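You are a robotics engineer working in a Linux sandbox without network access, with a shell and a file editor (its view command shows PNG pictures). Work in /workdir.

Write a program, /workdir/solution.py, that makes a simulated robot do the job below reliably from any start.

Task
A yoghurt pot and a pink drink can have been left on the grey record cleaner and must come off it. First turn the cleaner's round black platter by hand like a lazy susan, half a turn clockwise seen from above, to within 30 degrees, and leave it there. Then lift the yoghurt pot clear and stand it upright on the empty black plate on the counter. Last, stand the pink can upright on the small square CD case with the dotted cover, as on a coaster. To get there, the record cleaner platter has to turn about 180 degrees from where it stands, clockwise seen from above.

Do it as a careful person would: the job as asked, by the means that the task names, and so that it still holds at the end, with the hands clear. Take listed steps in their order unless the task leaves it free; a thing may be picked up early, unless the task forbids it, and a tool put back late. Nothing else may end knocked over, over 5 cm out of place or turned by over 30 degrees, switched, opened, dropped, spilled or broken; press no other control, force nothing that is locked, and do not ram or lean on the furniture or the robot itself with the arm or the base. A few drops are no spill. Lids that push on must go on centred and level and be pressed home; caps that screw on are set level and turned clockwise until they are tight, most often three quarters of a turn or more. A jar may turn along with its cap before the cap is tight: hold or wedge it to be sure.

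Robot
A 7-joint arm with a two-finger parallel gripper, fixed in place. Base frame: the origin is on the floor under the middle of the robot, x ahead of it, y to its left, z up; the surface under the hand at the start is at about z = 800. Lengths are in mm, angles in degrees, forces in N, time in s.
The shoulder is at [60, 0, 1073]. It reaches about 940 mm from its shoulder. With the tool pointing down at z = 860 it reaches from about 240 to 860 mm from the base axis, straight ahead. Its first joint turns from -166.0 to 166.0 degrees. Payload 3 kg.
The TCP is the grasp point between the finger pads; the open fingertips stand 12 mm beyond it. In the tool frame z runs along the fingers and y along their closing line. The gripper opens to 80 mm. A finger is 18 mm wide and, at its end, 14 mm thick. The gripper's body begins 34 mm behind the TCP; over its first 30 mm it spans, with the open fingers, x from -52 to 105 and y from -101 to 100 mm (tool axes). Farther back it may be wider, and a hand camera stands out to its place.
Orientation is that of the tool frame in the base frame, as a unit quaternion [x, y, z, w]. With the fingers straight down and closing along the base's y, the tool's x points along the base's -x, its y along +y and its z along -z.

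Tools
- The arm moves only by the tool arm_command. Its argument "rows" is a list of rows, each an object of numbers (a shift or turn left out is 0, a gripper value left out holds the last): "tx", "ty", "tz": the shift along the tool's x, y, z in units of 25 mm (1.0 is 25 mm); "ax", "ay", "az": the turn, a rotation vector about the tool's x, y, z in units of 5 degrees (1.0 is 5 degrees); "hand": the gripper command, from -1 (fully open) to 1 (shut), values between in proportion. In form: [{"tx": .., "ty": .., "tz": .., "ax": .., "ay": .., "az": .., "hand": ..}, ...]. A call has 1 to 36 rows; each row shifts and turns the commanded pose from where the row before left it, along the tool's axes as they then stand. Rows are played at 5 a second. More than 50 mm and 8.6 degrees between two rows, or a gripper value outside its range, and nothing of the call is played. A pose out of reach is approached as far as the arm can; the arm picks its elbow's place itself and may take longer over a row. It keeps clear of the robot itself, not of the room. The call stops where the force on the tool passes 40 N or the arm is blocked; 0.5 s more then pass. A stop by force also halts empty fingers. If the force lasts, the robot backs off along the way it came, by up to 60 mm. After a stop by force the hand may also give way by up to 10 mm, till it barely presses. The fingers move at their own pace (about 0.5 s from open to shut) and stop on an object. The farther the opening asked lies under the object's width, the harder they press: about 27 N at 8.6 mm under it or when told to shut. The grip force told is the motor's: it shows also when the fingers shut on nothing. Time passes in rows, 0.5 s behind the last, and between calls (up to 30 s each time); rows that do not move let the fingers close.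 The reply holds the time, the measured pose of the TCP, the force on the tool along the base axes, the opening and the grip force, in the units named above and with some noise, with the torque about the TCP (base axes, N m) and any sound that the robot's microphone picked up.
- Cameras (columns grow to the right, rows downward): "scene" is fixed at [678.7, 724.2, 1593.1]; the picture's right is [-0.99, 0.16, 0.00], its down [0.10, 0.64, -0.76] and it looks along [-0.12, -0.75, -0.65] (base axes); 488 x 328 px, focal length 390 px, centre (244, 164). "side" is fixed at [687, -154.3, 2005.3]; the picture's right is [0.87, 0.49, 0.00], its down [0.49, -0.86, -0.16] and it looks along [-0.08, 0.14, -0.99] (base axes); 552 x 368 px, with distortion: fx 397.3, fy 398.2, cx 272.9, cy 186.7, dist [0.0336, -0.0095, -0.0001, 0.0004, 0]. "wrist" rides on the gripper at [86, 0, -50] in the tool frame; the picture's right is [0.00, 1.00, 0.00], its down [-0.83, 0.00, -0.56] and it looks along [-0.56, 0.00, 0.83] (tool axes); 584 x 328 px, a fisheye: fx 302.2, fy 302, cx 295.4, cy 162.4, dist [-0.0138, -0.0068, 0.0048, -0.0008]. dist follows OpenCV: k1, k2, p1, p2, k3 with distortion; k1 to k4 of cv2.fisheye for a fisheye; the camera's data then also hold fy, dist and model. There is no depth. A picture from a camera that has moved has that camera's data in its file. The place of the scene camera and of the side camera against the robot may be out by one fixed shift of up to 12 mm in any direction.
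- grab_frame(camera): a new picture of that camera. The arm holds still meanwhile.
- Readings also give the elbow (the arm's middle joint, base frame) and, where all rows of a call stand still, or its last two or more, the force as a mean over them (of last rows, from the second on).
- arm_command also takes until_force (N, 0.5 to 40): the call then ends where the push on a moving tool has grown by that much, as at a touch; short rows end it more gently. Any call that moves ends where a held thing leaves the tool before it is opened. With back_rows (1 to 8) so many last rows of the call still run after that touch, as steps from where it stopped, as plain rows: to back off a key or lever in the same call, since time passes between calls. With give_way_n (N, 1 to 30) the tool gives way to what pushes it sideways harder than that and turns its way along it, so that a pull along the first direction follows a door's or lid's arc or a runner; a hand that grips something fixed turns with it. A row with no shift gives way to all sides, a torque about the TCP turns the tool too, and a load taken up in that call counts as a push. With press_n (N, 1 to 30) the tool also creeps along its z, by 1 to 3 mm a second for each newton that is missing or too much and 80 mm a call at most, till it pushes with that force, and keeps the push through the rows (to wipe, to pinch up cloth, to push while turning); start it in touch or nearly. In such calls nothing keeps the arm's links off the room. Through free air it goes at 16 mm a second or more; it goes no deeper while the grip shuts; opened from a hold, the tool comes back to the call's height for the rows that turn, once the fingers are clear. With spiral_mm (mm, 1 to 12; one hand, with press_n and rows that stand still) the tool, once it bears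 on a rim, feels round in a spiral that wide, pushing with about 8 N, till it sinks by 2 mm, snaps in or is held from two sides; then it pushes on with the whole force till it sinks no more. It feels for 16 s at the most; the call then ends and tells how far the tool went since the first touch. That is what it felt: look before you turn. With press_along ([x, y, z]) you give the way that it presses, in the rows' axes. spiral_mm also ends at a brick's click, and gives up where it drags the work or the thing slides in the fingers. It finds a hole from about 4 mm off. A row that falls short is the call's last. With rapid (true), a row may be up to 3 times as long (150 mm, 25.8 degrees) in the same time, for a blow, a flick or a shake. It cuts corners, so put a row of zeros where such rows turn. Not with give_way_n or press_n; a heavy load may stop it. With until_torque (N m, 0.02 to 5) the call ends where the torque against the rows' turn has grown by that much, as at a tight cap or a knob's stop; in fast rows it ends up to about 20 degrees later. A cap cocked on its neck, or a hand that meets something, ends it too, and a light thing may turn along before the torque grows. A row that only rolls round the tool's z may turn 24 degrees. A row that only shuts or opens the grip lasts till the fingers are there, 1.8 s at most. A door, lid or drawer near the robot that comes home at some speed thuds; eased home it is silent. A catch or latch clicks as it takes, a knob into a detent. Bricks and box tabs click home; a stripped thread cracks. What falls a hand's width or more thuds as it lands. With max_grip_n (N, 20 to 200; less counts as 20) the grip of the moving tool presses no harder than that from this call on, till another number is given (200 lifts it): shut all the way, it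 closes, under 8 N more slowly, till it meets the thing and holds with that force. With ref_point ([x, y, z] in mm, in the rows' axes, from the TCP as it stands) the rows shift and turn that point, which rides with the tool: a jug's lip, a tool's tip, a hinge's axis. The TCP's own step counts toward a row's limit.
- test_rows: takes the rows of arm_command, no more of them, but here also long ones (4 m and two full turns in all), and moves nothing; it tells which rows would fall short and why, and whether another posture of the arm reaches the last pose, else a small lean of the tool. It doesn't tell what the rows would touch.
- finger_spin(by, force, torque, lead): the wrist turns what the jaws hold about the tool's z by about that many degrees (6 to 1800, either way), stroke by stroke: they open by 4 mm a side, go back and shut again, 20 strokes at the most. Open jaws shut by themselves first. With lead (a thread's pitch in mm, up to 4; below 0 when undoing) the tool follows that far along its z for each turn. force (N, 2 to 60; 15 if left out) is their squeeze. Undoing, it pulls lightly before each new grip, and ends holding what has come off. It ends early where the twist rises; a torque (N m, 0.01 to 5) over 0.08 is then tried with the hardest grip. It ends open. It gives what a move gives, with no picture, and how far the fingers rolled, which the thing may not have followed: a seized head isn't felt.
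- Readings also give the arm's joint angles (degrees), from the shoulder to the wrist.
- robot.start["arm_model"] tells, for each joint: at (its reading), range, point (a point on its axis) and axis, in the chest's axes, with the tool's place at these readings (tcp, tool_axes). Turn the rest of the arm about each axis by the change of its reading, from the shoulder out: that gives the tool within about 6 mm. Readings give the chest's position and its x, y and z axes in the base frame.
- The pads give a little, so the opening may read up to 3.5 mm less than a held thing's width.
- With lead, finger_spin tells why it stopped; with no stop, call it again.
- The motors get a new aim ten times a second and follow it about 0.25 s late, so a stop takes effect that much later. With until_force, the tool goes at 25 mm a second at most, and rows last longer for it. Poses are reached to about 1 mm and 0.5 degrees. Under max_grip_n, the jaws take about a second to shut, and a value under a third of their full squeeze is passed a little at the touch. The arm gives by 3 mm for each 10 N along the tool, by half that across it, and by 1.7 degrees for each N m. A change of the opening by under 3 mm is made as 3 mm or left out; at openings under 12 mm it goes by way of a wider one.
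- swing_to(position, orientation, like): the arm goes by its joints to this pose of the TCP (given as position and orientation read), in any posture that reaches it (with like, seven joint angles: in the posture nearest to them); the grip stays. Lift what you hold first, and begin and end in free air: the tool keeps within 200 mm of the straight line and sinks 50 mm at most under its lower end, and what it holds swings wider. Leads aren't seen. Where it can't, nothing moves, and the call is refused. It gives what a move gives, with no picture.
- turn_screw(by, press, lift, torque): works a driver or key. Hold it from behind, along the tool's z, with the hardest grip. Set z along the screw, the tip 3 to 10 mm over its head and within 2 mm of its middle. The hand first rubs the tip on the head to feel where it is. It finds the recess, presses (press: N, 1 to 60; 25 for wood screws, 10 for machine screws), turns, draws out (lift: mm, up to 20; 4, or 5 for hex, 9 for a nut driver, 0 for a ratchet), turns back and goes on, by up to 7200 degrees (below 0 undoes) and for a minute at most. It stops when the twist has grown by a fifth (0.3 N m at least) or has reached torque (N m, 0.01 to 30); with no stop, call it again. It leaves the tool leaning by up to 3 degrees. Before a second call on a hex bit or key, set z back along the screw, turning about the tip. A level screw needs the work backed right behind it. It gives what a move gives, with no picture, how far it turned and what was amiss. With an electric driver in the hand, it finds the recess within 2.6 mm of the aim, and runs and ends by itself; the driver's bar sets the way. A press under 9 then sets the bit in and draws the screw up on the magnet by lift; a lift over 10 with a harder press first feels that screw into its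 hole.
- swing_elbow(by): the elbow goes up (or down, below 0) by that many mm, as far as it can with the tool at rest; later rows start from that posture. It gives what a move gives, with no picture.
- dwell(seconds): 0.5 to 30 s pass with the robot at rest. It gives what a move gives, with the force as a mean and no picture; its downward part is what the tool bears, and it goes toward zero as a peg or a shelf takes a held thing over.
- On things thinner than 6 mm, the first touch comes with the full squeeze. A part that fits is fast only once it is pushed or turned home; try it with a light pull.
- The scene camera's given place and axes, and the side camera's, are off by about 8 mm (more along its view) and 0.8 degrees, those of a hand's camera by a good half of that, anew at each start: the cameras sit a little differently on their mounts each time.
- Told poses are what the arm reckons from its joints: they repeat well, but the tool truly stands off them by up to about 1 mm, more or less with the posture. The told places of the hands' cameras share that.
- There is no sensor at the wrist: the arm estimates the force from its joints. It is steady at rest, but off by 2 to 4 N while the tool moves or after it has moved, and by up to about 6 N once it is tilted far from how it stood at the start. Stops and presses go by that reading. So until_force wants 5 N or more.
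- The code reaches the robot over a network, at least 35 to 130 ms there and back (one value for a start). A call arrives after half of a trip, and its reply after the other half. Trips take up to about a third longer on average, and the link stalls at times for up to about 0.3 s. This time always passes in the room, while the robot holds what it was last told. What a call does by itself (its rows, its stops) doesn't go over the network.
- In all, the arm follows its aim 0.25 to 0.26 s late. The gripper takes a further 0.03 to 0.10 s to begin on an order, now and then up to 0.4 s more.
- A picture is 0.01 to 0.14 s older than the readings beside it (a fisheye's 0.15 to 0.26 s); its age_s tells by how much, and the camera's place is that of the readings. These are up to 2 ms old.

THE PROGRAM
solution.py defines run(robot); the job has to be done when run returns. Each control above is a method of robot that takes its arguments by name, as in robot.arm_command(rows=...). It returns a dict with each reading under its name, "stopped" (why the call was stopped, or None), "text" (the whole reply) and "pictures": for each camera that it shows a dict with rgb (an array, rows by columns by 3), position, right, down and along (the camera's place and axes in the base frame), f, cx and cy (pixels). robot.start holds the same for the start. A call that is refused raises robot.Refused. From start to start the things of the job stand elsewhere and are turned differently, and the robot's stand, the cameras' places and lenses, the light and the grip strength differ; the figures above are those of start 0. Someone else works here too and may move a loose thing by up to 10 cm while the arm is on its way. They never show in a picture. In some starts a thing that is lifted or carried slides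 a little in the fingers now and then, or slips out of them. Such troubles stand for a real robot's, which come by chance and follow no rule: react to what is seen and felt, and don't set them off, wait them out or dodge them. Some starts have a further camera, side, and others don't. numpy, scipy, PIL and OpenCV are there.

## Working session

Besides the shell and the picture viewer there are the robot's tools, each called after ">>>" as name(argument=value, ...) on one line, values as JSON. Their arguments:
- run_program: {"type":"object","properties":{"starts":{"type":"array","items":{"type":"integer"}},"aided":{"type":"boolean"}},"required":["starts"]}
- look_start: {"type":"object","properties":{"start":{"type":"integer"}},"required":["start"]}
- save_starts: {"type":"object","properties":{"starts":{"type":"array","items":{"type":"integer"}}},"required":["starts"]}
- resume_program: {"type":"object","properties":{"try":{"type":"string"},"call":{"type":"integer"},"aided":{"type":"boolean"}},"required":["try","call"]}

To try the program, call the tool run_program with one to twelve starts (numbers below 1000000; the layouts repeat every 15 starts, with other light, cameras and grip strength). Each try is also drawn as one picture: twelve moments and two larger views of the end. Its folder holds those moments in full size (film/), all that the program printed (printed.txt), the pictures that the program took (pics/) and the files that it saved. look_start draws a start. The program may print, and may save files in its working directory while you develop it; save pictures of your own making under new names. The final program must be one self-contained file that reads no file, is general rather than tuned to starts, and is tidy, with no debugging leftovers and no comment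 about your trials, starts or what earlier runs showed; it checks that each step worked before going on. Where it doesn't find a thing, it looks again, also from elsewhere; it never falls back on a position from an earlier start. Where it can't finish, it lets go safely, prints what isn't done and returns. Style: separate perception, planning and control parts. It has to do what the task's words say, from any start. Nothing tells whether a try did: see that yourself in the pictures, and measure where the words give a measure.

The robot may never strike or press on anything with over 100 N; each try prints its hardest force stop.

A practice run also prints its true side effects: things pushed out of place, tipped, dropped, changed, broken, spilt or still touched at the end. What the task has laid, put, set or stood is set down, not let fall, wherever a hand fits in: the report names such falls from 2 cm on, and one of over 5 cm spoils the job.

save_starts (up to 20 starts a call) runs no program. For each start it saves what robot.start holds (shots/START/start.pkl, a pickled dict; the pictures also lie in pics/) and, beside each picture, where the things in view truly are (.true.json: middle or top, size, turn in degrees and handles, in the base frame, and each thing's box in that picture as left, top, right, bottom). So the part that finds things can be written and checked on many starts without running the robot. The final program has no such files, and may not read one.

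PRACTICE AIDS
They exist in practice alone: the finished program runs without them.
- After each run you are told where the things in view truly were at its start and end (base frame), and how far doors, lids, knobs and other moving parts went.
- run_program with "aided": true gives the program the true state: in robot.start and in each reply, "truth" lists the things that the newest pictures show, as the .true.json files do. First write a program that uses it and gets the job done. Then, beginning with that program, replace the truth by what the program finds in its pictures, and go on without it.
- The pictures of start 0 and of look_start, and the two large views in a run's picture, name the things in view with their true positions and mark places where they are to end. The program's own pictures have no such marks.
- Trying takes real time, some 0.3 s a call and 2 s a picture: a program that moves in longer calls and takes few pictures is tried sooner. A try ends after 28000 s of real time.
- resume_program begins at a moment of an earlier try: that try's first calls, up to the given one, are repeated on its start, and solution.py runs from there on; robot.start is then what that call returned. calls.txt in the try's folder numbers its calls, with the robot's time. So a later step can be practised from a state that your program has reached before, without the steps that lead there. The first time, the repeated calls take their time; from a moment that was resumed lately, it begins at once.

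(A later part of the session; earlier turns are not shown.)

View /workdir/tmp_hold.png

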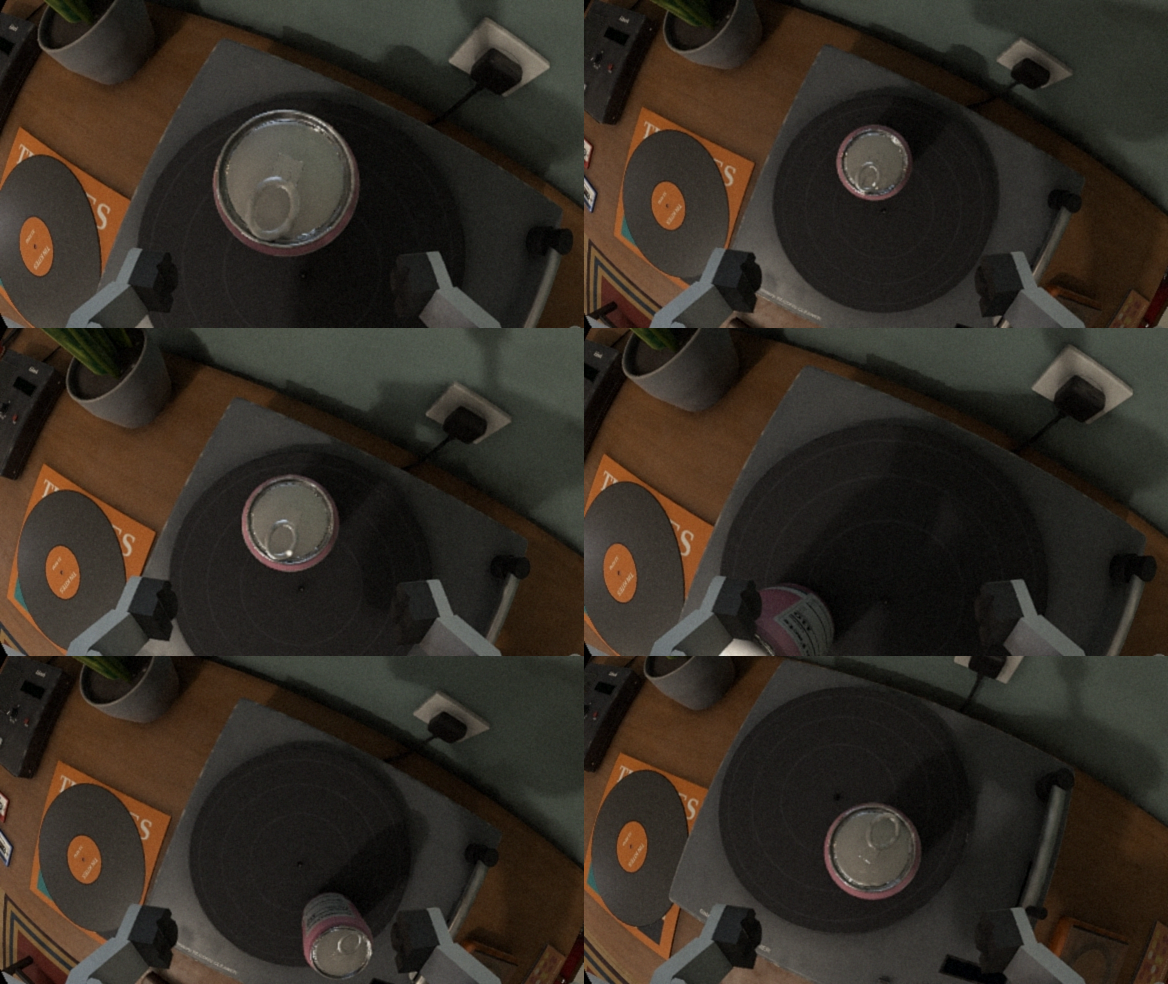

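```bash
cd /workdir; ls; ls dev runs; wc -l dev/p*.py; cat dev/p0_head.py dev/p1_geom.py
```

```text
build.sh
dev
dev_bak_018
mont.py
pics
runs
shots
solution.py
start0
tmp_hold.png
tmp_scene.png
trace.txt
v
dev:
base0.py
cam.py
e1.py
e2.py
e3.py
ev.py
harness.py
held.pkl
p0_head.py
p1_geom.py
p2_perc.py
p3_plan.py
p4_ctrl.py
p5_job.py
perturb.py
t1.py
t10.py
t11.py
t12.py
t13.py
t14.py
t15.py
t16.py
t17.py
t18.py
t19.py
t2.py
t3.py
t4.py
t5.py
t6.py
t7.py
t8.py
t8b.py
t9.py

runs:
002_start0
003_start0
004_start0
004_start3
004_start7
005_start0
006_start9
007_start1
007_start2
007_start3
007_start4
007_start5
007_start6
007_start7
007_start9
008_start6
009_start6
010_start7
011_start4
012_start1
013_start10
013_start2
013_start3
013_start5
013_start7
013_start8
014_start101
014_start103
014_start105
014_start111
014_start17
014_start23
014_start27
014_start29
015_start27
016_start27
017_start27
018_start200
018_start201
018_start202
018_start203
018_start204
018_start205
018_start206
018_start207
018_start208
018_start209
018_start210
018_start211
019_start300
019_start302
019_start305
019_start308
019_start312
019_start314
   14 dev/p0_head.py
  256 dev/p1_geom.py
  476 dev/p2_perc.py
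  162 dev/p3_plan.py
  179 dev/p4_ctrl.py
  309 dev/p5_job.py
   21 dev/perturb.py
 1417 total
"""Turn the record cleaner's platter half a turn, then clear the pot and the can off it.

Parts: what is known of the things, geometry, perception, planning, control, the job.
Lengths are in mm, angles in degrees, forces in N; places are in the robot's base frame.
"""
import itertools
from contextlib import contextmanager, suppress
from dataclasses import dataclass, replace

import cv2
import numpy as np
from scipy.optimize import least_squares
from scipy.spatial.transform import Rotation

# ----------------------------------------------------------------------------------------------
# What is known of the things
# ----------------------------------------------------------------------------------------------

COUNTER_Z = 800.0
DECK_Z = COUNTER_Z + 110.0              # top of the cleaner's housing
PLATTER_Z = COUNTER_Z + 132.0
PLATTER_RADIUS = 140.0
# The housing, from the platter's middle: x toward the wall, y to the left as seen from the front.
DECK_MIDDLE, DECK_HALF = (-18.0, -50.0), (185.0, 220.0)
PLATE_RADIUS, PLATE_RIM_Z, PLATE_WELL_Z = 99.0, COUNTER_Z + 20.0, COUNTER_Z + 6.0
CASE_HALF, CASE_Z = (71.0, 62.5), COUNTER_Z + 10.0


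@dataclass(frozen=True)
class Item:
    """An upright round thing that is to be moved."""
    name: str
    radius: float
    height: float
    hold_depth: float       # how far under its top the pads take it
    hold_width: float       # its width there
    squeeze: tuple          # the least force that holds it well and the most that it may be given
    tips: tuple             # leans of the hand that it can be held with, the best first
    goal: str
    play: float             # how far off its goal's middle it still stands wholly on it


POT = Item("yoghurt pot", radius=34.5, height=67.0, hold_depth=17.0, hold_width=62.0,
           squeeze=(10.0, 20.0), tips=(0, -8, -15, -22, 15, 30), goal="black plate", play=35.0)
CAN = Item("pink can", radius=33.0, height=115.0, hold_depth=21.0, hold_width=66.5,
           squeeze=(18.0, 25.0), tips=(45, 50, 38, 30, 15, 0, -15), goal="CD case", play=30.0)


# ----------------------------------------------------------------------------------------------
# Geometry
# ----------------------------------------------------------------------------------------------

UP = np.array([0.0, 0.0, 1.0])


def toward(angle):
    """Level unit vector(s) at a compass angle."""
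    angle = np.radians(angle)
    return np.stack([np.cos(angle), np.sin(angle), np.zeros_like(angle)], axis=-1)


def bearing(vector):
    return float(np.degrees(np.arctan2(vector[1], vector[0])))


def span(vector):
    """Length of a vector as seen from above."""
    return float(np.hypot(vector[0], vector[1]))


def wrap(angle, middle=0.0):
    """The same angle, within half a turn of middle."""
    return (angle - middle + 180.0) % 360.0 - 180.0 + middle


def at_height(point, z):
    return np.array([point[0], point[1], z], float)


def yaw_matrix(angle):
    return np.column_stack([toward(angle), toward(angle + 90.0), UP])


@dataclass(frozen=True)
class Pose:
    """A pose of the TCP: the hand hangs with its camera toward heading and is then leant."""
    position: np.ndarray
    heading: float
    lean: np.ndarray        # level vector along which the fingers swing out; its length in degrees

    @classmethod
    def from_reading(cls, position, orientation):
        axes = Rotation.from_quat(orientation).as_matrix()
        fingers = axes[:, 2]
        lean = toward(bearing(fingers)) * np.degrees(np.arctan2(span(fingers), -fingers[2]))
        return cls(np.array(position, float), bearing(cls.leaning(lean).T @ axes[:, 0]), lean)

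    @staticmethod
    def leaning(lean):
        return Rotation.from_rotvec([lean[1], -lean[0], 0.0], degrees=True).as_matrix()

    @property
    def axes(self):
        hanging = np.column_stack([toward(self.heading), toward(self.heading - 90.0), -UP])
        return self.leaning(self.lean) @ hanging

    def shifted(self, by):
        return replace(self, position=self.position + by)

    def with_height(self, z):
        return replace(self, position=at_height(self.position, z))

    def to_base(self, points):
        return self.position + np.asarray(points) @ self.axes.T


@dataclass(frozen=True)
class Prism:
    """An obstacle that stands up to its top's height: a rectangle grown by a radius."""
    top: np.ndarray
    radius: float = 0.0
    half: tuple = (0.0, 0.0)
    yaw: float = 0.0

    def distance(self, points):
        local = (points - self.top) @ yaw_matrix(self.yaw)
        over = np.abs(local[..., :2]) - self.half
        aside = np.hypot(*np.moveaxis(np.maximum(over, 0), -1, 0)) - self.radius
        aside += np.minimum(over.max(axis=-1), 0)
        above = local[..., 2]
        outside = np.hypot(np.maximum(aside, 0), np.maximum(above, 0))
        return outside + np.minimum(np.maximum(aside, above), 0)

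    def covers(self, point):
        return self.distance(at_height(point, self.top[2] - 1.0)) < 0


def box_points(x, y, z, spacing=15.0):
    """Points all over the faces of a box, given its ranges."""
    ticks = [np.linspace(a, b, int(np.ceil(abs(b - a) / spacing)) + 1) for a, b in (x, y, z)]
    grid = np.stack(np.meshgrid(*ticks), axis=-1).reshape(-1, 3)
    return grid[((grid == grid.min(axis=0)) | (grid == grid.max(axis=0))).any(axis=1)]


FINGERTIP = 12.0            # how far the fingertips stand beyond the TCP
PAD = 3.0                   # and the middle of the pads
OPEN_WIDTH = 80.0
CAMERA_AT, CAMERA_ALONG = np.array([86.0, 0.0, -50.0]), np.array([-0.56, 0.0, 0.83])
HAND_BODY = np.vstack([
    box_points((-23, 23), (-103, 103), (-70, -34)),
    box_points((-32, 32), (-103, 103), (-105, -70), spacing=22),
    box_points((-52, -24), (-22, 22), (-100, -42)),                 # box on the back of the hand
    box_points((70, 112), (-16, 16), (-85, -40)),                   # camera
    box_points((30, 75), (-8, 8), (-105, -70), spacing=22),         # its bracket
    box_points((-46, 46), (-46, 46), (-175, -105), spacing=24),     # wrist
])


def finger_points(width):
    """Points on the two fingers at this opening, in the tool frame: one array for each."""
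    finger = np.vstack([box_points((-9, 9), (0, 14), (-8, FINGERTIP)),
                        box_points((-11, 11), (3, 27), (-34, -20))]) + [0, width / 2, 0]
    return finger, finger * [1, -1, 1]


@dataclass(frozen=True)
class Cleaner:
    """Where the record cleaner stands."""
    pivot: np.ndarray       # middle of the platter's top
    yaw: float              # from its front toward the wall

    def point(self, x, y, z):
        return at_height(self.pivot + yaw_matrix(self.yaw) @ [x, y, 0.0], z)

    def housing(self):
        return Prism(self.point(*DECK_MIDDLE, DECK_Z), half=DECK_HALF, yaw=self.yaw)

    def platter(self):
        return Prism(self.pivot, PLATTER_RADIUS)

    def obstacles(self):
        """The cleaner and the wall behind it."""
        return [
            self.housing(), self.platter(),
            Prism(self.point(-168, -180, DECK_Z + 7), 10, (0, 60), self.yaw),       # buttons
            Prism(self.point(12, -225, DECK_Z + 52), 14, (102, 0), self.yaw),       # suction arm
            Prism(self.point(-38, -225, DECK_Z + 78), 9),                           # its handle
            Prism(self.point(725, 0, 3000), half=(500, 2000), yaw=self.yaw),        # wall
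        ]


def item_points(item, foot):
    """Points on the top and bottom rims of an upright item."""
    rim = foot + toward(np.arange(0.0, 360.0, 15.0)) * item.radius
    return np.vstack([rim, rim + UP * item.height])


def standing(item, foot):
    """An item that stands at foot, as an obstacle."""
    return Prism(foot + UP * item.height, item.radius)


def clearance(points, obstacles):
    """Least distance from the points (last but one axis) to any of the obstacles."""
    return np.min([obstacle.distance(points).min(axis=-1) for obstacle in obstacles], axis=0)


class Reach:
    """The arm as seen from its shoulder: what it reaches, and natural paths between poses."""
    STRETCH, FOLD = 719.0, 213.0        # shoulder to wrist, with the elbow straight and fully bent
    WRIST_BACK, WRIST_ASIDE = 207.0, 88.0
    ROLL_MIDDLE, ROLL_PLAY = -45.0, 150.0

    def __init__(self, shoulder):
        self.shoulder = np.array(shoulder, float)

    def bearing(self, point):
        return bearing(point - self.shoulder)

    def distance(self, point):
        return span(point - self.shoulder)

    def pose(self, direction, distance, z, roll=0.0, lean_out=0.0, lean_left=0.0):
        """A pose by polar coordinates; at roll 0 the camera is on the robot's side of the hand."""
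        position = at_height(self.shoulder + toward(direction) * distance, z)
        lean = toward(direction) * lean_out + toward(direction + 90.0) * lean_left
        return Pose(position, direction + 180.0 - roll, lean)

    def polar(self, pose):
        direction = self.bearing(pose.position)
        roll = wrap(direction + 180.0 - pose.heading, self.ROLL_MIDDLE)
        return np.array([direction, self.distance(pose.position), pose.position[2], roll,
                         pose.lean @ toward(direction), pose.lean @ toward(direction + 90.0)])

    def between(self, start, end, shares):
        """Poses at these shares of the way from start to end, all kept within reach."""
        first, last = self.polar(start), self.polar(end)
        return [self.drawn_in(self.pose(*(first + (last - first) * share))) for share in shares]

    def stretch(self, pose):
        """The distance from the shoulder to the wrist at this pose."""
        fingers = pose.axes[:, 2]
        out = pose.position - self.WRIST_BACK * fingers - self.shoulder
        along = out @ fingers
        return np.hypot(along, np.linalg.norm(out - along * fingers) - self.WRIST_ASIDE)

    def spare(self, pose):
        """How far the arm is from its limits at this pose; below 0 where it can't get there."""
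        if abs(self.polar(pose)[3] - self.ROLL_MIDDLE) > self.ROLL_PLAY:
            return -np.inf
        stretch = self.stretch(pose)
        return min(self.STRETCH - stretch, stretch - self.FOLD)

    def drawn_in(self, pose, spare=5.0):
        """The pose, moved toward the shoulder or away from it as far as the arm needs."""
        outward = toward(self.bearing(pose.position))
        for _ in range(6):
            here = self.stretch(pose)
            wanted = np.clip(here, self.FOLD + spare, self.STRETCH - spare)
            if abs(wanted - here) < 0.2:
                break
            pose = pose.shifted(outward * (wanted - here))
        return pose

    def tipped(self, point, roll, tip):
        """A hand at point with a level closing line; a tip above 0 lifts its camera's side."""
        heading = self.bearing(point) + 180.0 - roll
        return Pose(np.array(point, float), heading, toward(heading) * tip)
```

```bash
cd /workdir; cat dev/p2_perc.py
```

```text
# ----------------------------------------------------------------------------------------------
# Perception
#
# A picture is rectified onto the level plane in which a feature lies, and a model of the feature
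# is slid over it. Pixels are three logarithms: brightness, red over green and blue over green.
# Their differences hardly depend on shade, exposure or colour cast.
# ----------------------------------------------------------------------------------------------

class View:
    """A picture with its camera. hidden lists convex bodies (points) that block the sight."""

    def __init__(self, picture, hidden=()):
        self.rgb = np.asarray(picture["rgb"], np.float32)
        self.told_origin = np.array(picture["position"], float)
        self.told_axes = np.column_stack([picture[key] for key in ("right", "down", "along")])
        self.focal = np.array([picture["f"], picture.get("fy", picture["f"])])
        self.centre = np.array([picture["cx"], picture["cy"]]) - 0.5
        self.fisheye = picture.get("model") == "fisheye"
        self.dist = np.array(picture.get("dist", np.zeros(5)), float)
        self.hidden = list(hidden)
        self.remount(np.zeros(6))

    def remount(self, error):
        """Allow for the camera's error on its mount: a shift and a turn, in its own axes."""
        self.origin = self.told_origin + self.told_axes @ error[:3]
        self.axes = self.told_axes @ Rotation.from_rotvec(error[3:], degrees=True).as_matrix()
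        self.clear = np.zeros(self.rgb.shape[:2], np.float32)
        self.clear[3:-3, 3:-3] = 1.0
        for body in self.hidden:
            self.blank_out(body)
        return self

    def blank_out(self, body):
        """Have the part of the picture that a convex body fills ignored."""
        pixels = self.project(body)
        pixels = np.round(pixels[pixels[:, 0] > -9000]).astype(np.int32)
        if len(pixels):
            hull = cv2.convexHull(pixels)
            cv2.fillConvexPoly(self.clear, hull, 0.0)
            cv2.polylines(self.clear, [hull], True, 0.0, 9)

    def project(self, points):
        """Pixels of points; far outside the picture for those that the lens can't show."""
        x, y, z = np.moveaxis((points - self.origin) @ self.axes, -1, 0)
        k = self.dist
        aside = np.hypot(x, y) + 1e-9
        angle = np.arctan2(aside, z)
        if self.fisheye:
            gain = angle * np.polyval([k[3], k[2], k[1], k[0], 1.0], angle ** 2) / aside
            u, v = x * gain, y * gain
        else:
            x, y = x / np.maximum(z, aside / 2), y / np.maximum(z, aside / 2)
            square = x * x + y * y
            gain = np.polyval([k[4], k[1], k[0], 1.0], square)
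            u = x * gain + 2 * k[2] * x * y + k[3] * (square + 2 * x * x)
            v = y * gain + 2 * k[3] * x * y + k[2] * (square + 2 * y * y)
        shown = angle < (1.5 if self.fisheye else 1.0)
        return np.where(shown[..., None], np.stack([u, v], -1) * self.focal + self.centre, -9999.0)

    def cast(self, points, z):
        """Where the sight lines through points meet the level z."""
        rays = points - self.origin
        return self.origin + rays * ((z - self.origin[2]) / rays[..., 2:])

    def aim(self, z):
        """The point at level z in the middle of the picture."""
        return self.cast(self.origin + self.axes[:, 2], z)

    def pixel_size(self, point):
        return np.linalg.norm(point - self.origin) / self.focal[0]


class Plane:
    """A view rectified onto a square of a level plane."""

    def __init__(self, view, middle, half, cell):
        ticks = np.arange(-half, half + cell, cell)
        self.cell, self.corner = cell, middle[:2] - half
        self.nadir, self.camera_height = view.origin[:2], view.origin[2] - middle[2]
        grid = np.stack(np.meshgrid(ticks, ticks, [0.0]), axis=-1)[:, :, 0] + middle
        pixels = view.project(grid).astype(np.float32)
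        blur = max(0.5, 0.4 * cell / view.pixel_size(middle))
        logs = np.log(cv2.GaussianBlur(view.rgb, (0, 0), blur) + 12.0)
        red, green, blue = np.moveaxis(logs, -1, 0)
        layers = np.dstack([logs.mean(axis=-1), red - green, blue - green, view.clear])
        self.layers = cv2.remap(layers, pixels, None, cv2.INTER_LINEAR)

    def sample(self, places, probes):
        """Pixel values at the probes of a model put at each place (x, y, yaw), and if in sight."""
        spot = ((places[:, :2] - self.corner) / self.cell).astype(np.float32)
        turn = np.exp(1j * np.radians(places[:, 2:])).astype(np.complex64)
        offsets = turn * ((probes[:, 0] + 1j * probes[:, 1]) / self.cell).astype(np.complex64)
        values = cv2.remap(self.layers, spot[:, :1] + offsets.real, spot[:, 1:] + offsets.imag,
                           cv2.INTER_LINEAR)
        return values[..., :3], values[..., 3] > 0.99


@dataclass(frozen=True)
class Outline:
    """A model that is an edge; evidence rates the steps in pixel values across it, outward."""
    points: np.ndarray
    normals: np.ndarray
    evidence: object
    least_seen: float = 0.4
    widest_gap: float = 12.0

    @classmethod
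    def circle(cls, radius, evidence, count=60, **options):
        normals = toward(np.arange(count) * 360.0 / count)[:, :2]
        return cls(normals * radius, normals, evidence, **options)

    @property
    def size(self):
        return np.linalg.norm(self.points, axis=1).max() + self.widest_gap

    def score(self, plane, places, gap):
        gap = min(gap, self.widest_gap)
        inner, inner_seen = plane.sample(places, self.points - self.normals * gap)
        outer, outer_seen = plane.sample(places, self.points + self.normals * gap)
        seen = inner_seen & outer_seen
        votes = np.tanh(self.evidence(*np.moveaxis(outer - inner, -1, 0))) * seen
        return votes.sum(axis=1) / np.maximum(seen.sum(axis=1), self.least_seen * len(self.points))


@dataclass(frozen=True)
class Pattern:
    """A model that is a set of coloured spots; it scores by correlation."""
    points: np.ndarray
    values: np.ndarray
    least_seen: float = 0.5

    @classmethod
    def of(cls, spots):
        return cls(np.array([point for point, _ in spots], float),
                   np.array([value for _, value in spots], np.float32))

    @property
    def size(self):
        return np.linalg.norm(self.points, axis=1).max()

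    def score(self, plane, places, gap):
        found, seen = plane.sample(places, self.points)
        weight = np.array([0.6, 1.0, 1.0], np.float32)
        wanted, seen = self.values * weight, seen.astype(np.float32)
        found = found * weight * seen[..., None]
        count = seen.sum(axis=1) + 1e-6
        found_sum, wanted_sum = np.einsum("npc->nc", found), seen @ wanted
        joint = np.einsum("npc,pc->n", found, wanted) - (found_sum * wanted_sum).sum(1) / count
        found_spread = np.einsum("npc,npc->n", found, found) - (found_sum ** 2).sum(1) / count
        wanted_spread = seen @ (wanted ** 2).sum(1) - (wanted_sum ** 2).sum(1) / count
        noise = 0.001 * len(wanted)
        correlation = joint / np.sqrt((found_spread + noise) * (wanted_spread + noise))
        return correlation * np.minimum(1.0, count / (self.least_seen * len(wanted)))


class CanTop:
    """A model of the can's top: a metal lid, and a pink shoulder where the lid doesn't hide it."""
    LID, RIM, SHOULDER, DEPTH = 23.5, 27.5, 31.0, 9.0
    SPOKES = toward(np.arange(0.0, 360.0, 7.5))[:, :2]
    size = 55.0

    def score(self, plane, places, gap):
        shrink = plane.camera_height / (plane.camera_height + self.DEPTH)
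        drift = (plane.nadir - places[:, :2]) * (1.0 - shrink)
        ring = self.SPOKES * self.SHOULDER * shrink
        lid, lid_seen = plane.sample(places, self.SPOKES * self.LID)
        shoulder, seen = plane.sample(places + np.pad(drift, ((0, 0), (0, 1))), ring)
        seen &= lid_seen & (np.linalg.norm(drift[:, None] + ring, axis=-1) > self.RIM + 1.0)
        _, red, blue = np.moveaxis(shoulder - lid, -1, 0)
        votes = np.tanh((red - 0.03 - 1.2 * abs(blue - 0.07)) / 0.1) * seen
        return votes.sum(axis=1) / np.maximum(seen.sum(axis=1), 0.45 * len(self.SPOKES))


def best_places(model, plane, places, gap, count=1):
    """The best places for a model, well apart from each other."""
    scores = np.concatenate([model.score(plane, places[first:first + 8000], gap)
                             for first in range(0, len(places), 8000)])
    best = []
    for _ in range(count):
        best.append(places[np.argmax(scores)])
        scores[np.hypot(*(places - best[-1])[:, :2].T) < model.size / 2] = -np.inf
    return best


def grid_about(place, half, step, yaws=(0.0,)):
    ticks = np.arange(-(half // step), half // step + 1) * step
    return np.stack(np.meshgrid(ticks, ticks, yaws), axis=-1).reshape(-1, 3) + place


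def refine(view, model, place, level, step, yaw_step):
    """The best position, yaw and score of a model close to a place that is good to one step."""
    middle = at_height(place, level)
    pixel = view.pixel_size(middle)
    plane = Plane(view, middle, model.size + 4 * step, max(0.4, pixel * 0.7))
    while step > 0.3:
        step, yaw_step = step / 2, yaw_step / 2
        places = grid_about(place, 2.5 * step, step, np.unique(np.arange(-2, 3) * yaw_step))
        place, = best_places(model, plane, places, max(step, 1.3 * pixel))
    score = float(model.score(plane, place[None], max(2.0, 2.2 * pixel))[0])
    return at_height(place, level), place[2], score


def fits(view, model, near, within, step, yaw_step=0.0):
    """Slide, and with a yaw_step turn, a model about near and at its level, coarse to fine.

    Returns the best few places, each as its position, its yaw and a score of at most 1.
    """
    plane = Plane(view, near, within + model.size, step / 2)
    yaws = np.arange(0.0, 360.0, yaw_step) if yaw_step else (0.0,)
    places = grid_about(at_height(near, 0), within, step, yaws)
    return [refine(view, model, place, near[2], step, yaw_step)
            for place in best_places(model, plane, places, step, 3 if within > model.size else 1)]


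def fit(*arguments):
    return max(fits(*arguments), key=lambda found: found[2])


PLATTER_RIM = Outline.circle(        # black against grey
    PLATTER_RADIUS, lambda light, red, blue: np.minimum(light / 0.22, 3 - abs(red - blue) / 0.1))
PLATE_RIM = Outline.circle(          # black against wood
    PLATE_RADIUS, lambda light, red, blue: (red - blue) / 0.25 + np.clip(light, -0.1, 0.3))
LID_RING = Outline.circle(           # the white middle of the pot's lid against its purple border
    30.4, lambda light, red, blue: np.min([blue / 0.2, red / 0.08, -light / 0.25], axis=0), 48,
    widest_gap=2.4)
HELD_RIM = Outline.circle(           # the held can's metal rim against its shoulder and the pads
    27.3, lambda light, red, blue: np.maximum(red / 0.2, -light / 0.4), 90, widest_gap=0.6)


def cover_pattern():
    """The CD case's cover: rows of red, yellow and white dots under a pale title, on orange."""
    colours = {".": (0, 0, 0), "r": (-0.11, 0.06, 0.25), "y": (0.13, -0.23, -0.19),
               "w": (0.34, -0.31, 0.14), "title": (0.12, -0.1, 0.05)}
    spots = [((x, 43), colours["title"]) for x in (-44, -29, 0, 22, 44)]
    spots += [((x, y), colours["."]) for x in (-46, -15, 15, 46) for y in (27, -56)]
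    spots += [((x, y), colours["."]) for x in (-61, 61) for y in (12, -15, -42)]
    for y, row in zip((12, -6, -24, -42), ("rryry", "r.ywr", ".rrr.", "yywrr")):
        for x, dot in zip((-46, -23, 0, 23, 46), row):
            spots += [((x + dx, y + dy), colours[dot]) for dx, dy in ((0, 5), (-5, -3), (5, -3))]
    return Pattern.of(spots)


def deck_pattern():
    """The cleaner's top about the platter: two coloured buttons, a display and a white disc."""
    grey, wood = (0, 0, 0), (0, 0.3, -0.35)
    spots = [((-170, -160), (0.1, -0.3, 0.4)), ((-170, -240), (0, 0.5, 0))] * 2
    spots += [((-124, y), (-0.9, 0, 0.1)) for y in (-185, -215, -245)]
    spots += [((-88, -248), (0.7, 0, -0.05))]
    spots += [((x, y), grey) for x in (-185, -100, 0, 100, 150) for y in (-150, 150) if x or y < 0]
    spots += [((-150, y), grey) for y in (-250, -215, -180, -100, 100)]
    spots += [((x, y), grey) for x in (-95, -30, 50, 140) for y in (-195, -175)]
    spots += [((x, -330), wood) for x in (-150, 0, 120)]
    return Pattern.of(spots)


COVER, DECK = cover_pattern(), deck_pattern()


def silhouette(view, top, profile, evidence, **options):
    """The outline that a round thing shows on the plane of its top; profile: (radius, depth)."""
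    circle = toward(np.arange(0.0, 360.0, 4.0))
    body = np.vstack([top + circle * radius - UP * depth for radius, depth in profile])
    flat = (view.cast(body, top[2]) - top)[:, :2].astype(np.float32)
    hull = cv2.convexHull(flat)[:, 0] @ [1, 1j]
    hull = np.append(hull, hull[0])
    way = np.r_[0.0, np.cumsum(np.abs(np.diff(hull)))]
    points = np.interp(np.linspace(0, way[-1], 120, endpoint=False), way, hull)
    normals = -1j * (np.roll(points, -1) - np.roll(points, 1))
    normals /= np.abs(normals)
    return Outline(np.c_[points.real, points.imag], np.c_[normals.real, normals.imag], evidence,
                   **options)


@dataclass(frozen=True)
class Sighting:
    """Where a thing was seen. A belief of 1 or more means that it is the thing."""
    position: np.ndarray
    belief: float
    yaw: float = 0.0


def sight_pot(view, near, within):
    """The foot of the pot, if it stands upright on near's level."""
    top, _, ring = fit(view, LID_RING, near + UP * POT.height, within, 2.4)
    return Sighting(top - UP * POT.height, ring / 0.6)


def sight_can(view, near, within):
    """The foot of the can, if it stands upright on near's level."""
    sightings = []
    for top, _, pink in fits(view, CanTop(), near + UP * CAN.height, within, 2.5):
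        outline = silhouette(view, top, ((CanTop.RIM, 0.5), (CAN.radius, 14), (CAN.radius, 106)),
                             lambda light, red, blue: np.hypot(light / 0.6, red / 0.25),
                             widest_gap=2.0)
        top, _, edge = fit(view, outline, top, 7.5, 1.5)
        sightings.append(Sighting(top - UP * CAN.height, pink * edge / 0.37))
    return max(sightings, key=lambda sighting: sighting.belief)


def can_depth(view, pads):
    """How far the top of the held can stands over the middle of the pads; None if it isn't seen."""
    places, rated = grid_about(at_height(pads, 0), 2.0, 0.25), []
    for depth in np.arange(3.0, 28.0, 0.75):
        plane = Plane(view, pads + UP * depth, HELD_RIM.size + 4.0, 0.25)
        rated.append((HELD_RIM.score(plane, places, 1.0).max(), depth))
    score, depth = max(rated)
    return depth if score > 0.6 else None


def sight_plate(view, near, within):
    """The middle of the plate's well."""
    rim, _, score = fit(view, PLATE_RIM, at_height(near, PLATE_RIM_Z), within, 8.0)
    return Sighting(at_height(rim, PLATE_WELL_Z), score / 0.6)


def sight_case(view, near, within):
    """The middle of the CD case's cover."""
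    middle, yaw, score = fit(view, COVER, at_height(near, CASE_Z), within, 6.0, 10.0)
    return Sighting(middle, score / 0.72, yaw)


def sight_cleaner(view, near, within):
    """The middle of the platter's top, with the yaw of the housing."""
    pivot, _, _ = fit(view, PLATTER_RIM, at_height(near, PLATTER_Z), within, 8.0)
    outline = silhouette(view, pivot, ((PLATTER_RADIUS, 0), (PLATTER_RADIUS, 18)),
                         PLATTER_RIM.evidence)
    pivot, _, rim = fit(view, outline, pivot, 20.0, 4.0)
    plane = Plane(view, at_height(pivot, DECK_Z + 3), DECK.size + 5, 3.0)
    deck = DECK.score(plane, grid_about(at_height(pivot, 0), 0, 1, range(360)), 0.0)
    return Sighting(pivot, min(rim / 0.45, deck.max() / 0.6), float(deck.argmax()))


SIGHT_ITEM = {POT: sight_pot, CAN: sight_can}
SIGHT_GOAL = {POT: sight_plate, CAN: sight_case}


def best_sighting(sight, views, near, within):
    """The most believable sighting in these views, or None."""
    sightings = [sight(view, near, within) for view in views]
    return max((s for s in sightings if s.belief >= 1), key=lambda s: s.belief, default=None)


def turn_between(before, after, expected):
    """How far the platter went clockwise, by its riders' offsets from its middle.

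    Someone may have moved a rider, so the two are trusted where they have kept their places
    to each other. Otherwise the expected turn stands unless no rider bears it out.
    """
    def turn(old, new):
        return wrap(bearing(old) - bearing(new), expected)

    def misses(angle):
        return [yaw_matrix(-angle) @ before[item] - after[item] for item in riders]

    riders = [item for item in before if item in after]
    if len(riders) == 2:
        together = turn(before[CAN] - before[POT], after[CAN] - after[POT])
        first, second = misses(together)
        if span(first - second) < 8 and span(first) < 20:
            return together
    if any(span(miss) < 15 for miss in misses(expected)):
        return expected
    turns = [turn(before[item], after[item]) for item in riders
             if span(before[item]) > 25 and abs(span(before[item]) - span(after[item])) < 10]
    return min(turns, key=lambda angle: abs(angle - expected), default=expected)


def match_views(views):
    """Features that two views share: the views' indices and the sight lines in camera axes."""
    level, cell, found = COUNTER_Z + 30.0, 1.3, []
    detector = cv2.SIFT_create(1500, contrastThreshold=0.015, enable_precise_upscale=True)
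    for view in views:
        plane = Plane(view, view.aim(level), 520.0, cell)
        grey = np.clip(255 * (np.exp(plane.layers[..., 0]) / 267) ** 0.7, 0, 255).astype(np.uint8)
        mask = cv2.erode((plane.layers[..., 3] > 0.99).astype(np.uint8), np.ones((9, 9)))
        keys, descriptors = detector.detectAndCompute(grey, mask)
        points = [at_height(plane.corner + np.array(key.pt) * cell, level) for key in keys]
        rays = (np.reshape(points, (-1, 3)) - view.origin) @ view.axes
        found.append((rays / np.linalg.norm(rays, axis=1, keepdims=True), descriptors))
    matches = []
    for i, j in itertools.combinations(range(len(views)), 2):
        (rays_i, marks_i), (rays_j, marks_j) = found[i], found[j]
        apart = np.linalg.norm(views[i].origin - views[j].origin)
        if apart > 40 and min(len(rays_i), len(rays_j)) > 2:
            matches += [(i, j, *rays_i[best.queryIdx], *rays_j[best.trainIdx])
                        for best, second in cv2.BFMatcher().knnMatch(marks_i, marks_j, k=2)
                        if best.distance < 0.75 * second.distance]
    return np.reshape(matches, (-1, 8))


def mount_error(views):
    """The hand camera's error on its mount: the one that makes matching sight lines meet.

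    Returns it with the number of matches that agree.
    """
    matches = match_views(views)
    first, second = matches[:, :2].T.astype(int)
    told_origins = np.array([view.told_origin for view in views])
    told_axes = np.array([view.told_axes for view in views])

    def meetings(error):
        origins = told_origins + told_axes @ error[:3]
        axes = told_axes @ Rotation.from_rotvec(error[3:], degrees=True).as_matrix()
        a = np.einsum("nij,nj->ni", axes[first], matches[:, 2:5])
        b = np.einsum("nij,nj->ni", axes[second], matches[:, 5:8])
        across, base = np.cross(a, b), origins[second] - origins[first]
        sine = np.linalg.norm(across, axis=1) + 1e-9
        far_a = (np.cross(base, b) * across).sum(axis=1) / sine ** 2
        far_b = (np.cross(base, a) * across).sum(axis=1) / sine ** 2
        miss = (base * across).sum(axis=1) / sine / np.hypot(far_a, far_b) * views[0].focal[0]
        return miss, origins[first, 2] + a[:, 2] * far_a, sine

    error = np.zeros(6)
    miss, height, sine = meetings(error)
    sound = (abs(miss) < 15) & (abs(height - DECK_Z) < 170) & (sine > 0.08)
    likely = np.array([20.0, 20.0, 20.0, 2.0, 2.0, 2.0])
    for tolerance in (4.0, 1.0, 0.4):
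        error = least_squares(lambda e: np.r_[meetings(e)[0][sound], e / likely], error,
                              loss="cauchy", f_scale=tolerance).x
    return error, int((abs(meetings(error)[0][sound]) < 1.0).sum())


class Scene:
    """Where the things were last seen."""

    def __init__(self):
        self.cleaner = None
        self.feet = {}          # where each item stands
        self.goals = {}         # where each item is to stand

    def obstacles(self, but=()):
        fixed = [Prism(UP * COUNTER_Z, 2000.0)] + (self.cleaner.obstacles() if self.cleaner else [])
        return fixed + [standing(item, foot) for item, foot in self.feet.items() if item not in but]

    def level_at(self, point):
        """The height at which an item would stand at this point."""
        tops = [self.cleaner.platter(), self.cleaner.housing()]
        tops += [Prism(goal, 70.0) for goal in self.goals.values()]
        return max((top.top[2] for top in tops if top.covers(point)), default=COUNTER_Z)

    def riders(self):
        """The items on the platter, with their offsets from its middle."""
        return {item: foot - self.cleaner.pivot for item, foot in self.feet.items()
                if self.cleaner.platter().covers(foot)}

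    def miss(self, item):
        """How far an item stands from the middle of its goal."""
        return span(self.feet[item] - self.goals[item])

    def note_cleaner(self, views, near, within, unless_within=0.0):
        """Update the cleaner's place from these views; tells whether they show it."""
        found = best_sighting(sight_cleaner, views, near, within)
        if found and span(found.position - near) >= unless_within:
            self.cleaner = Cleaner(found.position, found.yaw)
        return bool(found)

    def note_goal(self, item, views, near, within):
        """Update the place of an item's goal from these views; tells whether they show it."""
        found = best_sighting(SIGHT_GOAL[item], views, near, within)
        if found:
            self.goals[item] = found.position
        return bool(found)

    def note_item(self, item, view, near, within):
        """Update an item's place from a view; tells whether it shows the item standing."""
        levels = dict.fromkeys((near[2], PLATTER_Z, DECK_Z, COUNTER_Z + 5.0))
        for level, window in [(near[2], 15.0)] + [(level, within) for level in levels]:
            if level > view.origin[2] - item.height - 40.0:
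                continue
            found = best_sighting(SIGHT_ITEM[item], [view], at_height(near, level), window)
            if found and abs(self.level_at(found.position) - level) <= 10:
                self.feet[item] = at_height(found.position, self.level_at(found.position))
                return True
        return False
```

```bash
cd /workdir; cat dev/p3_plan.py dev/p4_ctrl.py
```

```text
# ----------------------------------------------------------------------------------------------
# Planning
# ----------------------------------------------------------------------------------------------

CONTACT_RADIUS = 124.0      # where the shut fingertips bear on the platter
STROKE_STEP = 5.0
HEADROOM = CAN.height + 20.0    # the hand goes straight down this far to the platter, and up again
CEILING = 1320.0            # the TCP's greatest height on its ways


@dataclass(frozen=True)
class Stroke:
    """The poses of one drag of the platter, with the fingertips just on it."""
    poses: list
    turn: float             # clockwise


def contact_pose(reach, cleaner, angle, style):
    """The fingertips on the platter, angle clockwise from the point nearest to the robot."""
    follow, twist, lean_out, lean_back = style
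    ahead = reach.bearing(cleaner.pivot)
    outward = ahead + 180.0 - angle
    heading = ahead + 180.0 - follow * angle + twist
    pose = Pose(np.zeros(3), heading, toward(ahead) * lean_out + toward(heading) * lean_back)
    tips = pose.to_base([[x, y, FINGERTIP] for x in (-9, 9) for y in (-12, 12)])
    touching = at_height(tips.mean(axis=0), tips[:, 2].min())
    return pose.shifted(cleaner.pivot + toward(outward) * CONTACT_RADIUS - touching)


def plan_stroke(reach, scene, turn, margin):
    """The best stroke toward a clockwise turn that clears all by margin, or None."""
    cleaner, riding = scene.cleaner, scene.riders()
    riders = [standing(item, scene.feet[item]) for item in riding]
    sense = 1.0 if turn > 0 else -1.0
    angles = sense * np.arange(-100.0, 101.0, 10.0)
    steps_wanted = int(np.ceil(abs(turn) / 10.0))
    fingers = np.vstack(finger_points(0.0))
    hand = np.vstack([HAND_BODY[HAND_BODY[:, 2] > -130], fingers])
    found = []
    for style in itertools.product((1.0, 0.7), (-20, 0, 20), (0, 10, 18), (0, 12)):
        poses = [contact_pose(reach, cleaner, angle, style) for angle in angles]
        points = np.array([pose.to_base(hand) for pose in poses])
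        body = points[:, :-len(fingers)]
        fixed = clearance(body, scene.obstacles(but=riding))
        fixed[[reach.spare(pose) < 15 for pose in poses]] = -np.inf
        ends = [reach.spare(pose.shifted(UP * HEADROOM)) > 3 for pose in poses]
        for first in np.flatnonzero(ends):
            gap, last, gap_so_far = 0.0, first, np.inf
            for index in range(first, min(len(angles), first + steps_wanted + 1)):
                undo = yaw_matrix(angles[index] - angles[first])
                among_riders = (points[index] - cleaner.pivot) @ undo.T + cleaner.pivot
                here = min(fixed[index], clearance(among_riders, riders) if riders else np.inf)
                if here < margin:
                    break
                gap_so_far = min(gap_so_far, here)
                if ends[index]:
                    gap, last = gap_so_far, index
            if last > first:
                extent = min(10.0 * (last - first), abs(turn))
                merit = extent + 2 * min(gap, 30.0) - 0.1 * np.abs(style[1:]).sum()
                found.append((merit, style, angles[first], extent))
    if not found:
        return None
    _, style, begin, extent = max(found)
    path = begin + sense * extent * np.r_[0.0, eased(int(extent / STROKE_STEP) + 5)]
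    return Stroke([contact_pose(reach, cleaner, angle, style) for angle in path], sense * extent)


def eased(count):
    """Shares of a way for count steps that begin and end slowly."""
    ramp = np.arange(count) + 0.5
    pace = np.minimum(np.minimum(ramp, ramp[::-1]), 3.0)
    return np.cumsum(pace) / pace.sum()


def viewpoint(reach, target, roll, tip, distance):
    """A pose whose camera looks at target from that distance, drawn in as far as reach demands."""
    pose = reach.tipped(target, roll, tip)
    return reach.drawn_in(pose.shifted(-pose.axes @ (CAMERA_AT + CAMERA_ALONG * distance)), 25.0)


@dataclass(frozen=True)
class Hold:
    """How an upright item sits in the hand."""
    item: Item
    tip: float

    def pose(self, reach, foot, roll):
        """The hand's pose with the item's foot at foot."""
        pose = reach.tipped(foot + UP * (self.item.height - self.item.hold_depth), roll, self.tip)
        return pose.shifted(-pose.axes[:, 2] * PAD)

    def foot(self, pose):
        return pose.to_base([0, 0, PAD]) - UP * (self.item.height - self.item.hold_depth)


ROLLS = np.arange(-195.0, 106.0, 15.0)
APPROACH = 55.0             # the last part of the way to an item, along the fingers


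def rate_station(reach, pose, obstacles):
    """How good a pose is for taking or leaving an item; -inf where it is unsafe or too far."""
    spare = reach.spare(pose)
    if spare < 8:
        return -np.inf
    hand = pose.to_base(np.vstack([HAND_BODY, *finger_points(OPEN_WIDTH)]))
    way = np.vstack([hand - pose.axes[:, 2] * back for back in (0, APPROACH / 2, APPROACH)])
    gap = clearance(way, obstacles)
    return 2 * min(gap, 22.0) + 0.5 * min(spare, 40.0) if gap > 3 else -np.inf


def plan_set_down(reach, hold, goal, obstacles, roll_now):
    """The best (merit, pose) for standing the held item on goal, or as near as reach allows."""
    inward = -toward(reach.bearing(goal))
    for short in (0.0, 5.0, 10.0, 16.0, 22.0, 28.0):
        poses = [hold.pose(reach, goal + inward * short, roll) for roll in ROLLS]
        merits = [rate_station(reach, pose, obstacles) - 0.05 * abs(roll - roll_now) - 2 * short
                  for pose, roll in zip(poses, ROLLS)]
        if np.isfinite(max(merits)):
            return max(merits), poses[int(np.argmax(merits))]
    return -np.inf, None


def plan_grasp(reach, item, foot, goal, obstacles):
    """The best (Hold, roll) that takes the item at foot and can bring it to goal, or None."""
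    found = []
    for rank, tip in enumerate(item.tips):
        hold = Hold(item, tip)
        natural_roll = -180.0 if tip > 0 else 0.0
        onward, _ = plan_set_down(reach, hold, goal, obstacles, natural_roll)
        for roll in ROLLS:
            merit = rate_station(reach, hold.pose(reach, foot, roll), obstacles) + onward
            if np.isfinite(merit):
                found.append((merit - 3 * rank - 0.1 * abs(roll - natural_roll), hold, roll))
    return max(found, key=lambda entry: entry[0])[1:] if found else None


def plan_travel(reach, start, end, obstacles, hold, margin=25.0):
    """Waypoints up, across and down to end, or to the nearest clear pose over it; or None.

    Things on the counter that aren't known are taken to be as tall as the cleaner's housing.
    """
    obstacles = obstacles + [Prism(UP * DECK_Z, 2000.0)]
    hand = np.vstack([HAND_BODY, *finger_points(OPEN_WIDTH)])

    def clear(poses):
        points = [pose.to_base(hand) for pose in poses]
        points += [item_points(hold.item, hold.foot(pose)) for pose in poses if hold]
        return clearance(np.vstack(points), obstacles) >= margin

    def raised(pose, z):
        return pose.with_height(max(z, pose.position[2]))

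    heights = np.arange(min(start.position[2], end.position[2]), CEILING, 12.0)
    end = next((raised(end, z) for z in heights if clear([reach.drawn_in(raised(end, z))])), None)
    for z in heights if end else ():
        first, last = raised(start, z), raised(end, z)
        if clear(reach.between(first, last, np.linspace(0, 1, 25))):
            return first, last, end
    return None


# ----------------------------------------------------------------------------------------------
# Control
# ----------------------------------------------------------------------------------------------

class Setback(Exception):
    """A step did not go as planned."""


class Arm:
    """Moves the hand along poses and keeps the newest readings."""
    ROWS_PER_CALL = 36

    def __init__(self, robot):
        self.robot = robot
        self.reading = robot.start
        shoulder = np.add(robot.start["chest position"], robot.start["arm_model"]["point"][1])
        self.reach = Reach(shoulder)
        self.opening = OPEN_WIDTH       # what the fingers were last asked for

    @property
    def pose(self):
        return Pose.from_reading(self.reading["position"], self.reading["orientation"])

    @property
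    def roll(self):
        return self.reach.polar(self.pose)[3]

    @property
    def width(self):
        return self.reading["grip_width"]

    @property
    def holding(self):
        """Whether something keeps the fingers apart."""
        return self.width > self.opening + 0.8 and self.reading["grip_force"] > 3

    def call(self, control, **arguments):
        try:
            self.reading = control(**arguments)
        except self.robot.Refused as refusal:
            raise Setback(f"the robot refused ({refusal})") from refusal
        return self.reading["stopped"]

    def rows(self, poses):
        rows, last = [], self.pose
        for pose in poses:
            shift = (pose.position - last.position) @ last.axes / 25.0
            turn = Rotation.from_matrix(last.axes.T @ pose.axes).as_rotvec(degrees=True) / 5.0
            values = [*shift.tolist(), *turn.tolist(), 1.0 - 2.0 * self.opening / OPEN_WIDTH]
            rows.append(dict(zip(("tx", "ty", "tz", "ax", "ay", "az", "hand"), values)))
            last = pose
        return rows

    def play(self, poses, **options):
        """Run through the poses, one a row; returns why the arm stopped early, or None."""
        rows = self.rows(poses)
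        for first in range(0, len(rows), self.ROWS_PER_CALL):
            last = min(first + self.ROWS_PER_CALL, len(rows))
            stopped = self.call(self.robot.arm_command, rows=rows[first:last], **options)
            if stopped:
                return stopped
            if np.linalg.norm(self.pose.position - poses[last - 1].position) > 15:
                return "it fell short"
        return None

    def path(self, start, end, step, turn):
        """Poses from start to end, at most step and turn apart."""
        probes = self.reach.between(start, end, np.linspace(0, 1, 9))
        rate = max(max(np.linalg.norm(b.position - a.position) / step,
                       np.degrees(Rotation.from_matrix(a.axes.T @ b.axes).magnitude()) / turn)
                   for a, b in zip(probes, probes[1:]))
        if rate < 0.005:
            return probes[-1:]
        return self.reach.between(start, end, eased(int(np.ceil(rate * 8)) + 3))

    def move(self, *waypoints, step=42.0, turn=7.5, precision=3.0):
        """Go through free air by way of these poses, and come to rest."""
        for _ in range(2):
            poses = []
            for first, last in zip((self.pose,) + waypoints, waypoints):
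                poses += self.path(first, last, step, turn)
            end = poses[-1]
            stopped = self.play(poses + [end])
            if stopped:
                raise Setback(f"the arm was stopped ({stopped})")
            if np.linalg.norm(self.pose.position - end.position) < precision:
                return
            waypoints = (end,)

    def feel(self, end, step=2.0, force=6.0):
        """Creep straight toward a pose; tells whether the hand touched something on the way."""
        start = self.pose.position
        count = max(1, int(np.ceil(np.linalg.norm(end.position - start) / step)))
        way = [replace(end, position=start + (end.position - start) * share)
               for share in np.arange(1, count + 1) / count]
        stopped = self.play(way, until_force=force)
        if stopped and "as much as was asked" not in stopped:
            raise Setback(f"the arm was stopped ({stopped})")
        return bool(stopped)

    def touch_down(self, end, expected_z):
        """Sink toward a pose till something bears; a touch well above expected_z is tried twice."""
        touched_at = np.inf
        while self.feel(end):
            z = self.pose.position[2]
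            if z < expected_z + 2.0 or z > touched_at - 1.0:
                return True
            touched_at = z
        return False

    def set_fingers(self, opening, most=20.0):
        self.opening = opening
        self.call(self.robot.arm_command, rows=self.rows([self.pose] * 4), max_grip_n=most)

    def open(self):
        if self.opening < OPEN_WIDTH:
            self.set_fingers(OPEN_WIDTH)

    def grasp(self, item):
        """Close on an item no harder than needed; tells whether the fingers have it."""
        enough, most = item.squeeze
        for under in (3.5, 6.5, 9.5):
            self.set_fingers(item.hold_width - under, most)
            if self.reading["grip_force"] >= enough:
                break
        return self.holding and abs(self.width - item.hold_width) < 4.5

    def right_elbow(self):
        """Bring the elbow back over the arm where it has swung far out to one side."""
        left = toward(self.reach.bearing(self.pose.position) + 90.0)
        if abs((self.reading["elbow"] - self.reach.shoulder) @ left) > 130:
            with suppress(Setback):
                self.call(self.robot.swing_elbow, by=200.0)


class Eyes:
    """Takes pictures, and allows for the hand camera's error on its mount."""

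    def __init__(self, robot, arm):
        self.robot, self.arm = robot, arm
        self.mount_error = np.zeros(6)
        self.fixed_cameras = [name for name in robot.start["pictures"] if name != "wrist"]

    def hand_view(self, picture, hold=None):
        pose = self.arm.pose
        hidden = [pose.to_base(finger) for finger in finger_points(self.arm.width)]
        if hold:
            hidden.append(item_points(hold.item, hold.foot(pose)))
        return View(picture, hidden).remount(self.mount_error)

    def at_start(self):
        pictures = self.robot.start["pictures"]
        return [self.hand_view(pictures["wrist"])] + [View(pictures[c]) for c in self.fixed_cameras]

    def picture(self, camera):
        return self.robot.grab_frame(camera=camera)["pictures"][camera]

    def look(self, hold=None):
        return self.hand_view(self.picture("wrist"), hold)

    def from_afar(self):
        """New views of the fixed cameras, one by one; they place things only roughly."""
        return (View(self.picture(camera)) for camera in self.fixed_cameras)

    def held_can_depth(self):
        view = View(self.picture("wrist")).remount(self.mount_error)
        return can_depth(view, self.arm.pose.to_base([0, 0, PAD]))

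    def calibrate(self, views):
        """Find the mount's error from these views and correct them; tells whether that worked."""
        error, agreeing = mount_error(views)
        if agreeing < 60:
            return False
        self.mount_error = error
        for view in views:
            view.remount(error)
        return True
```

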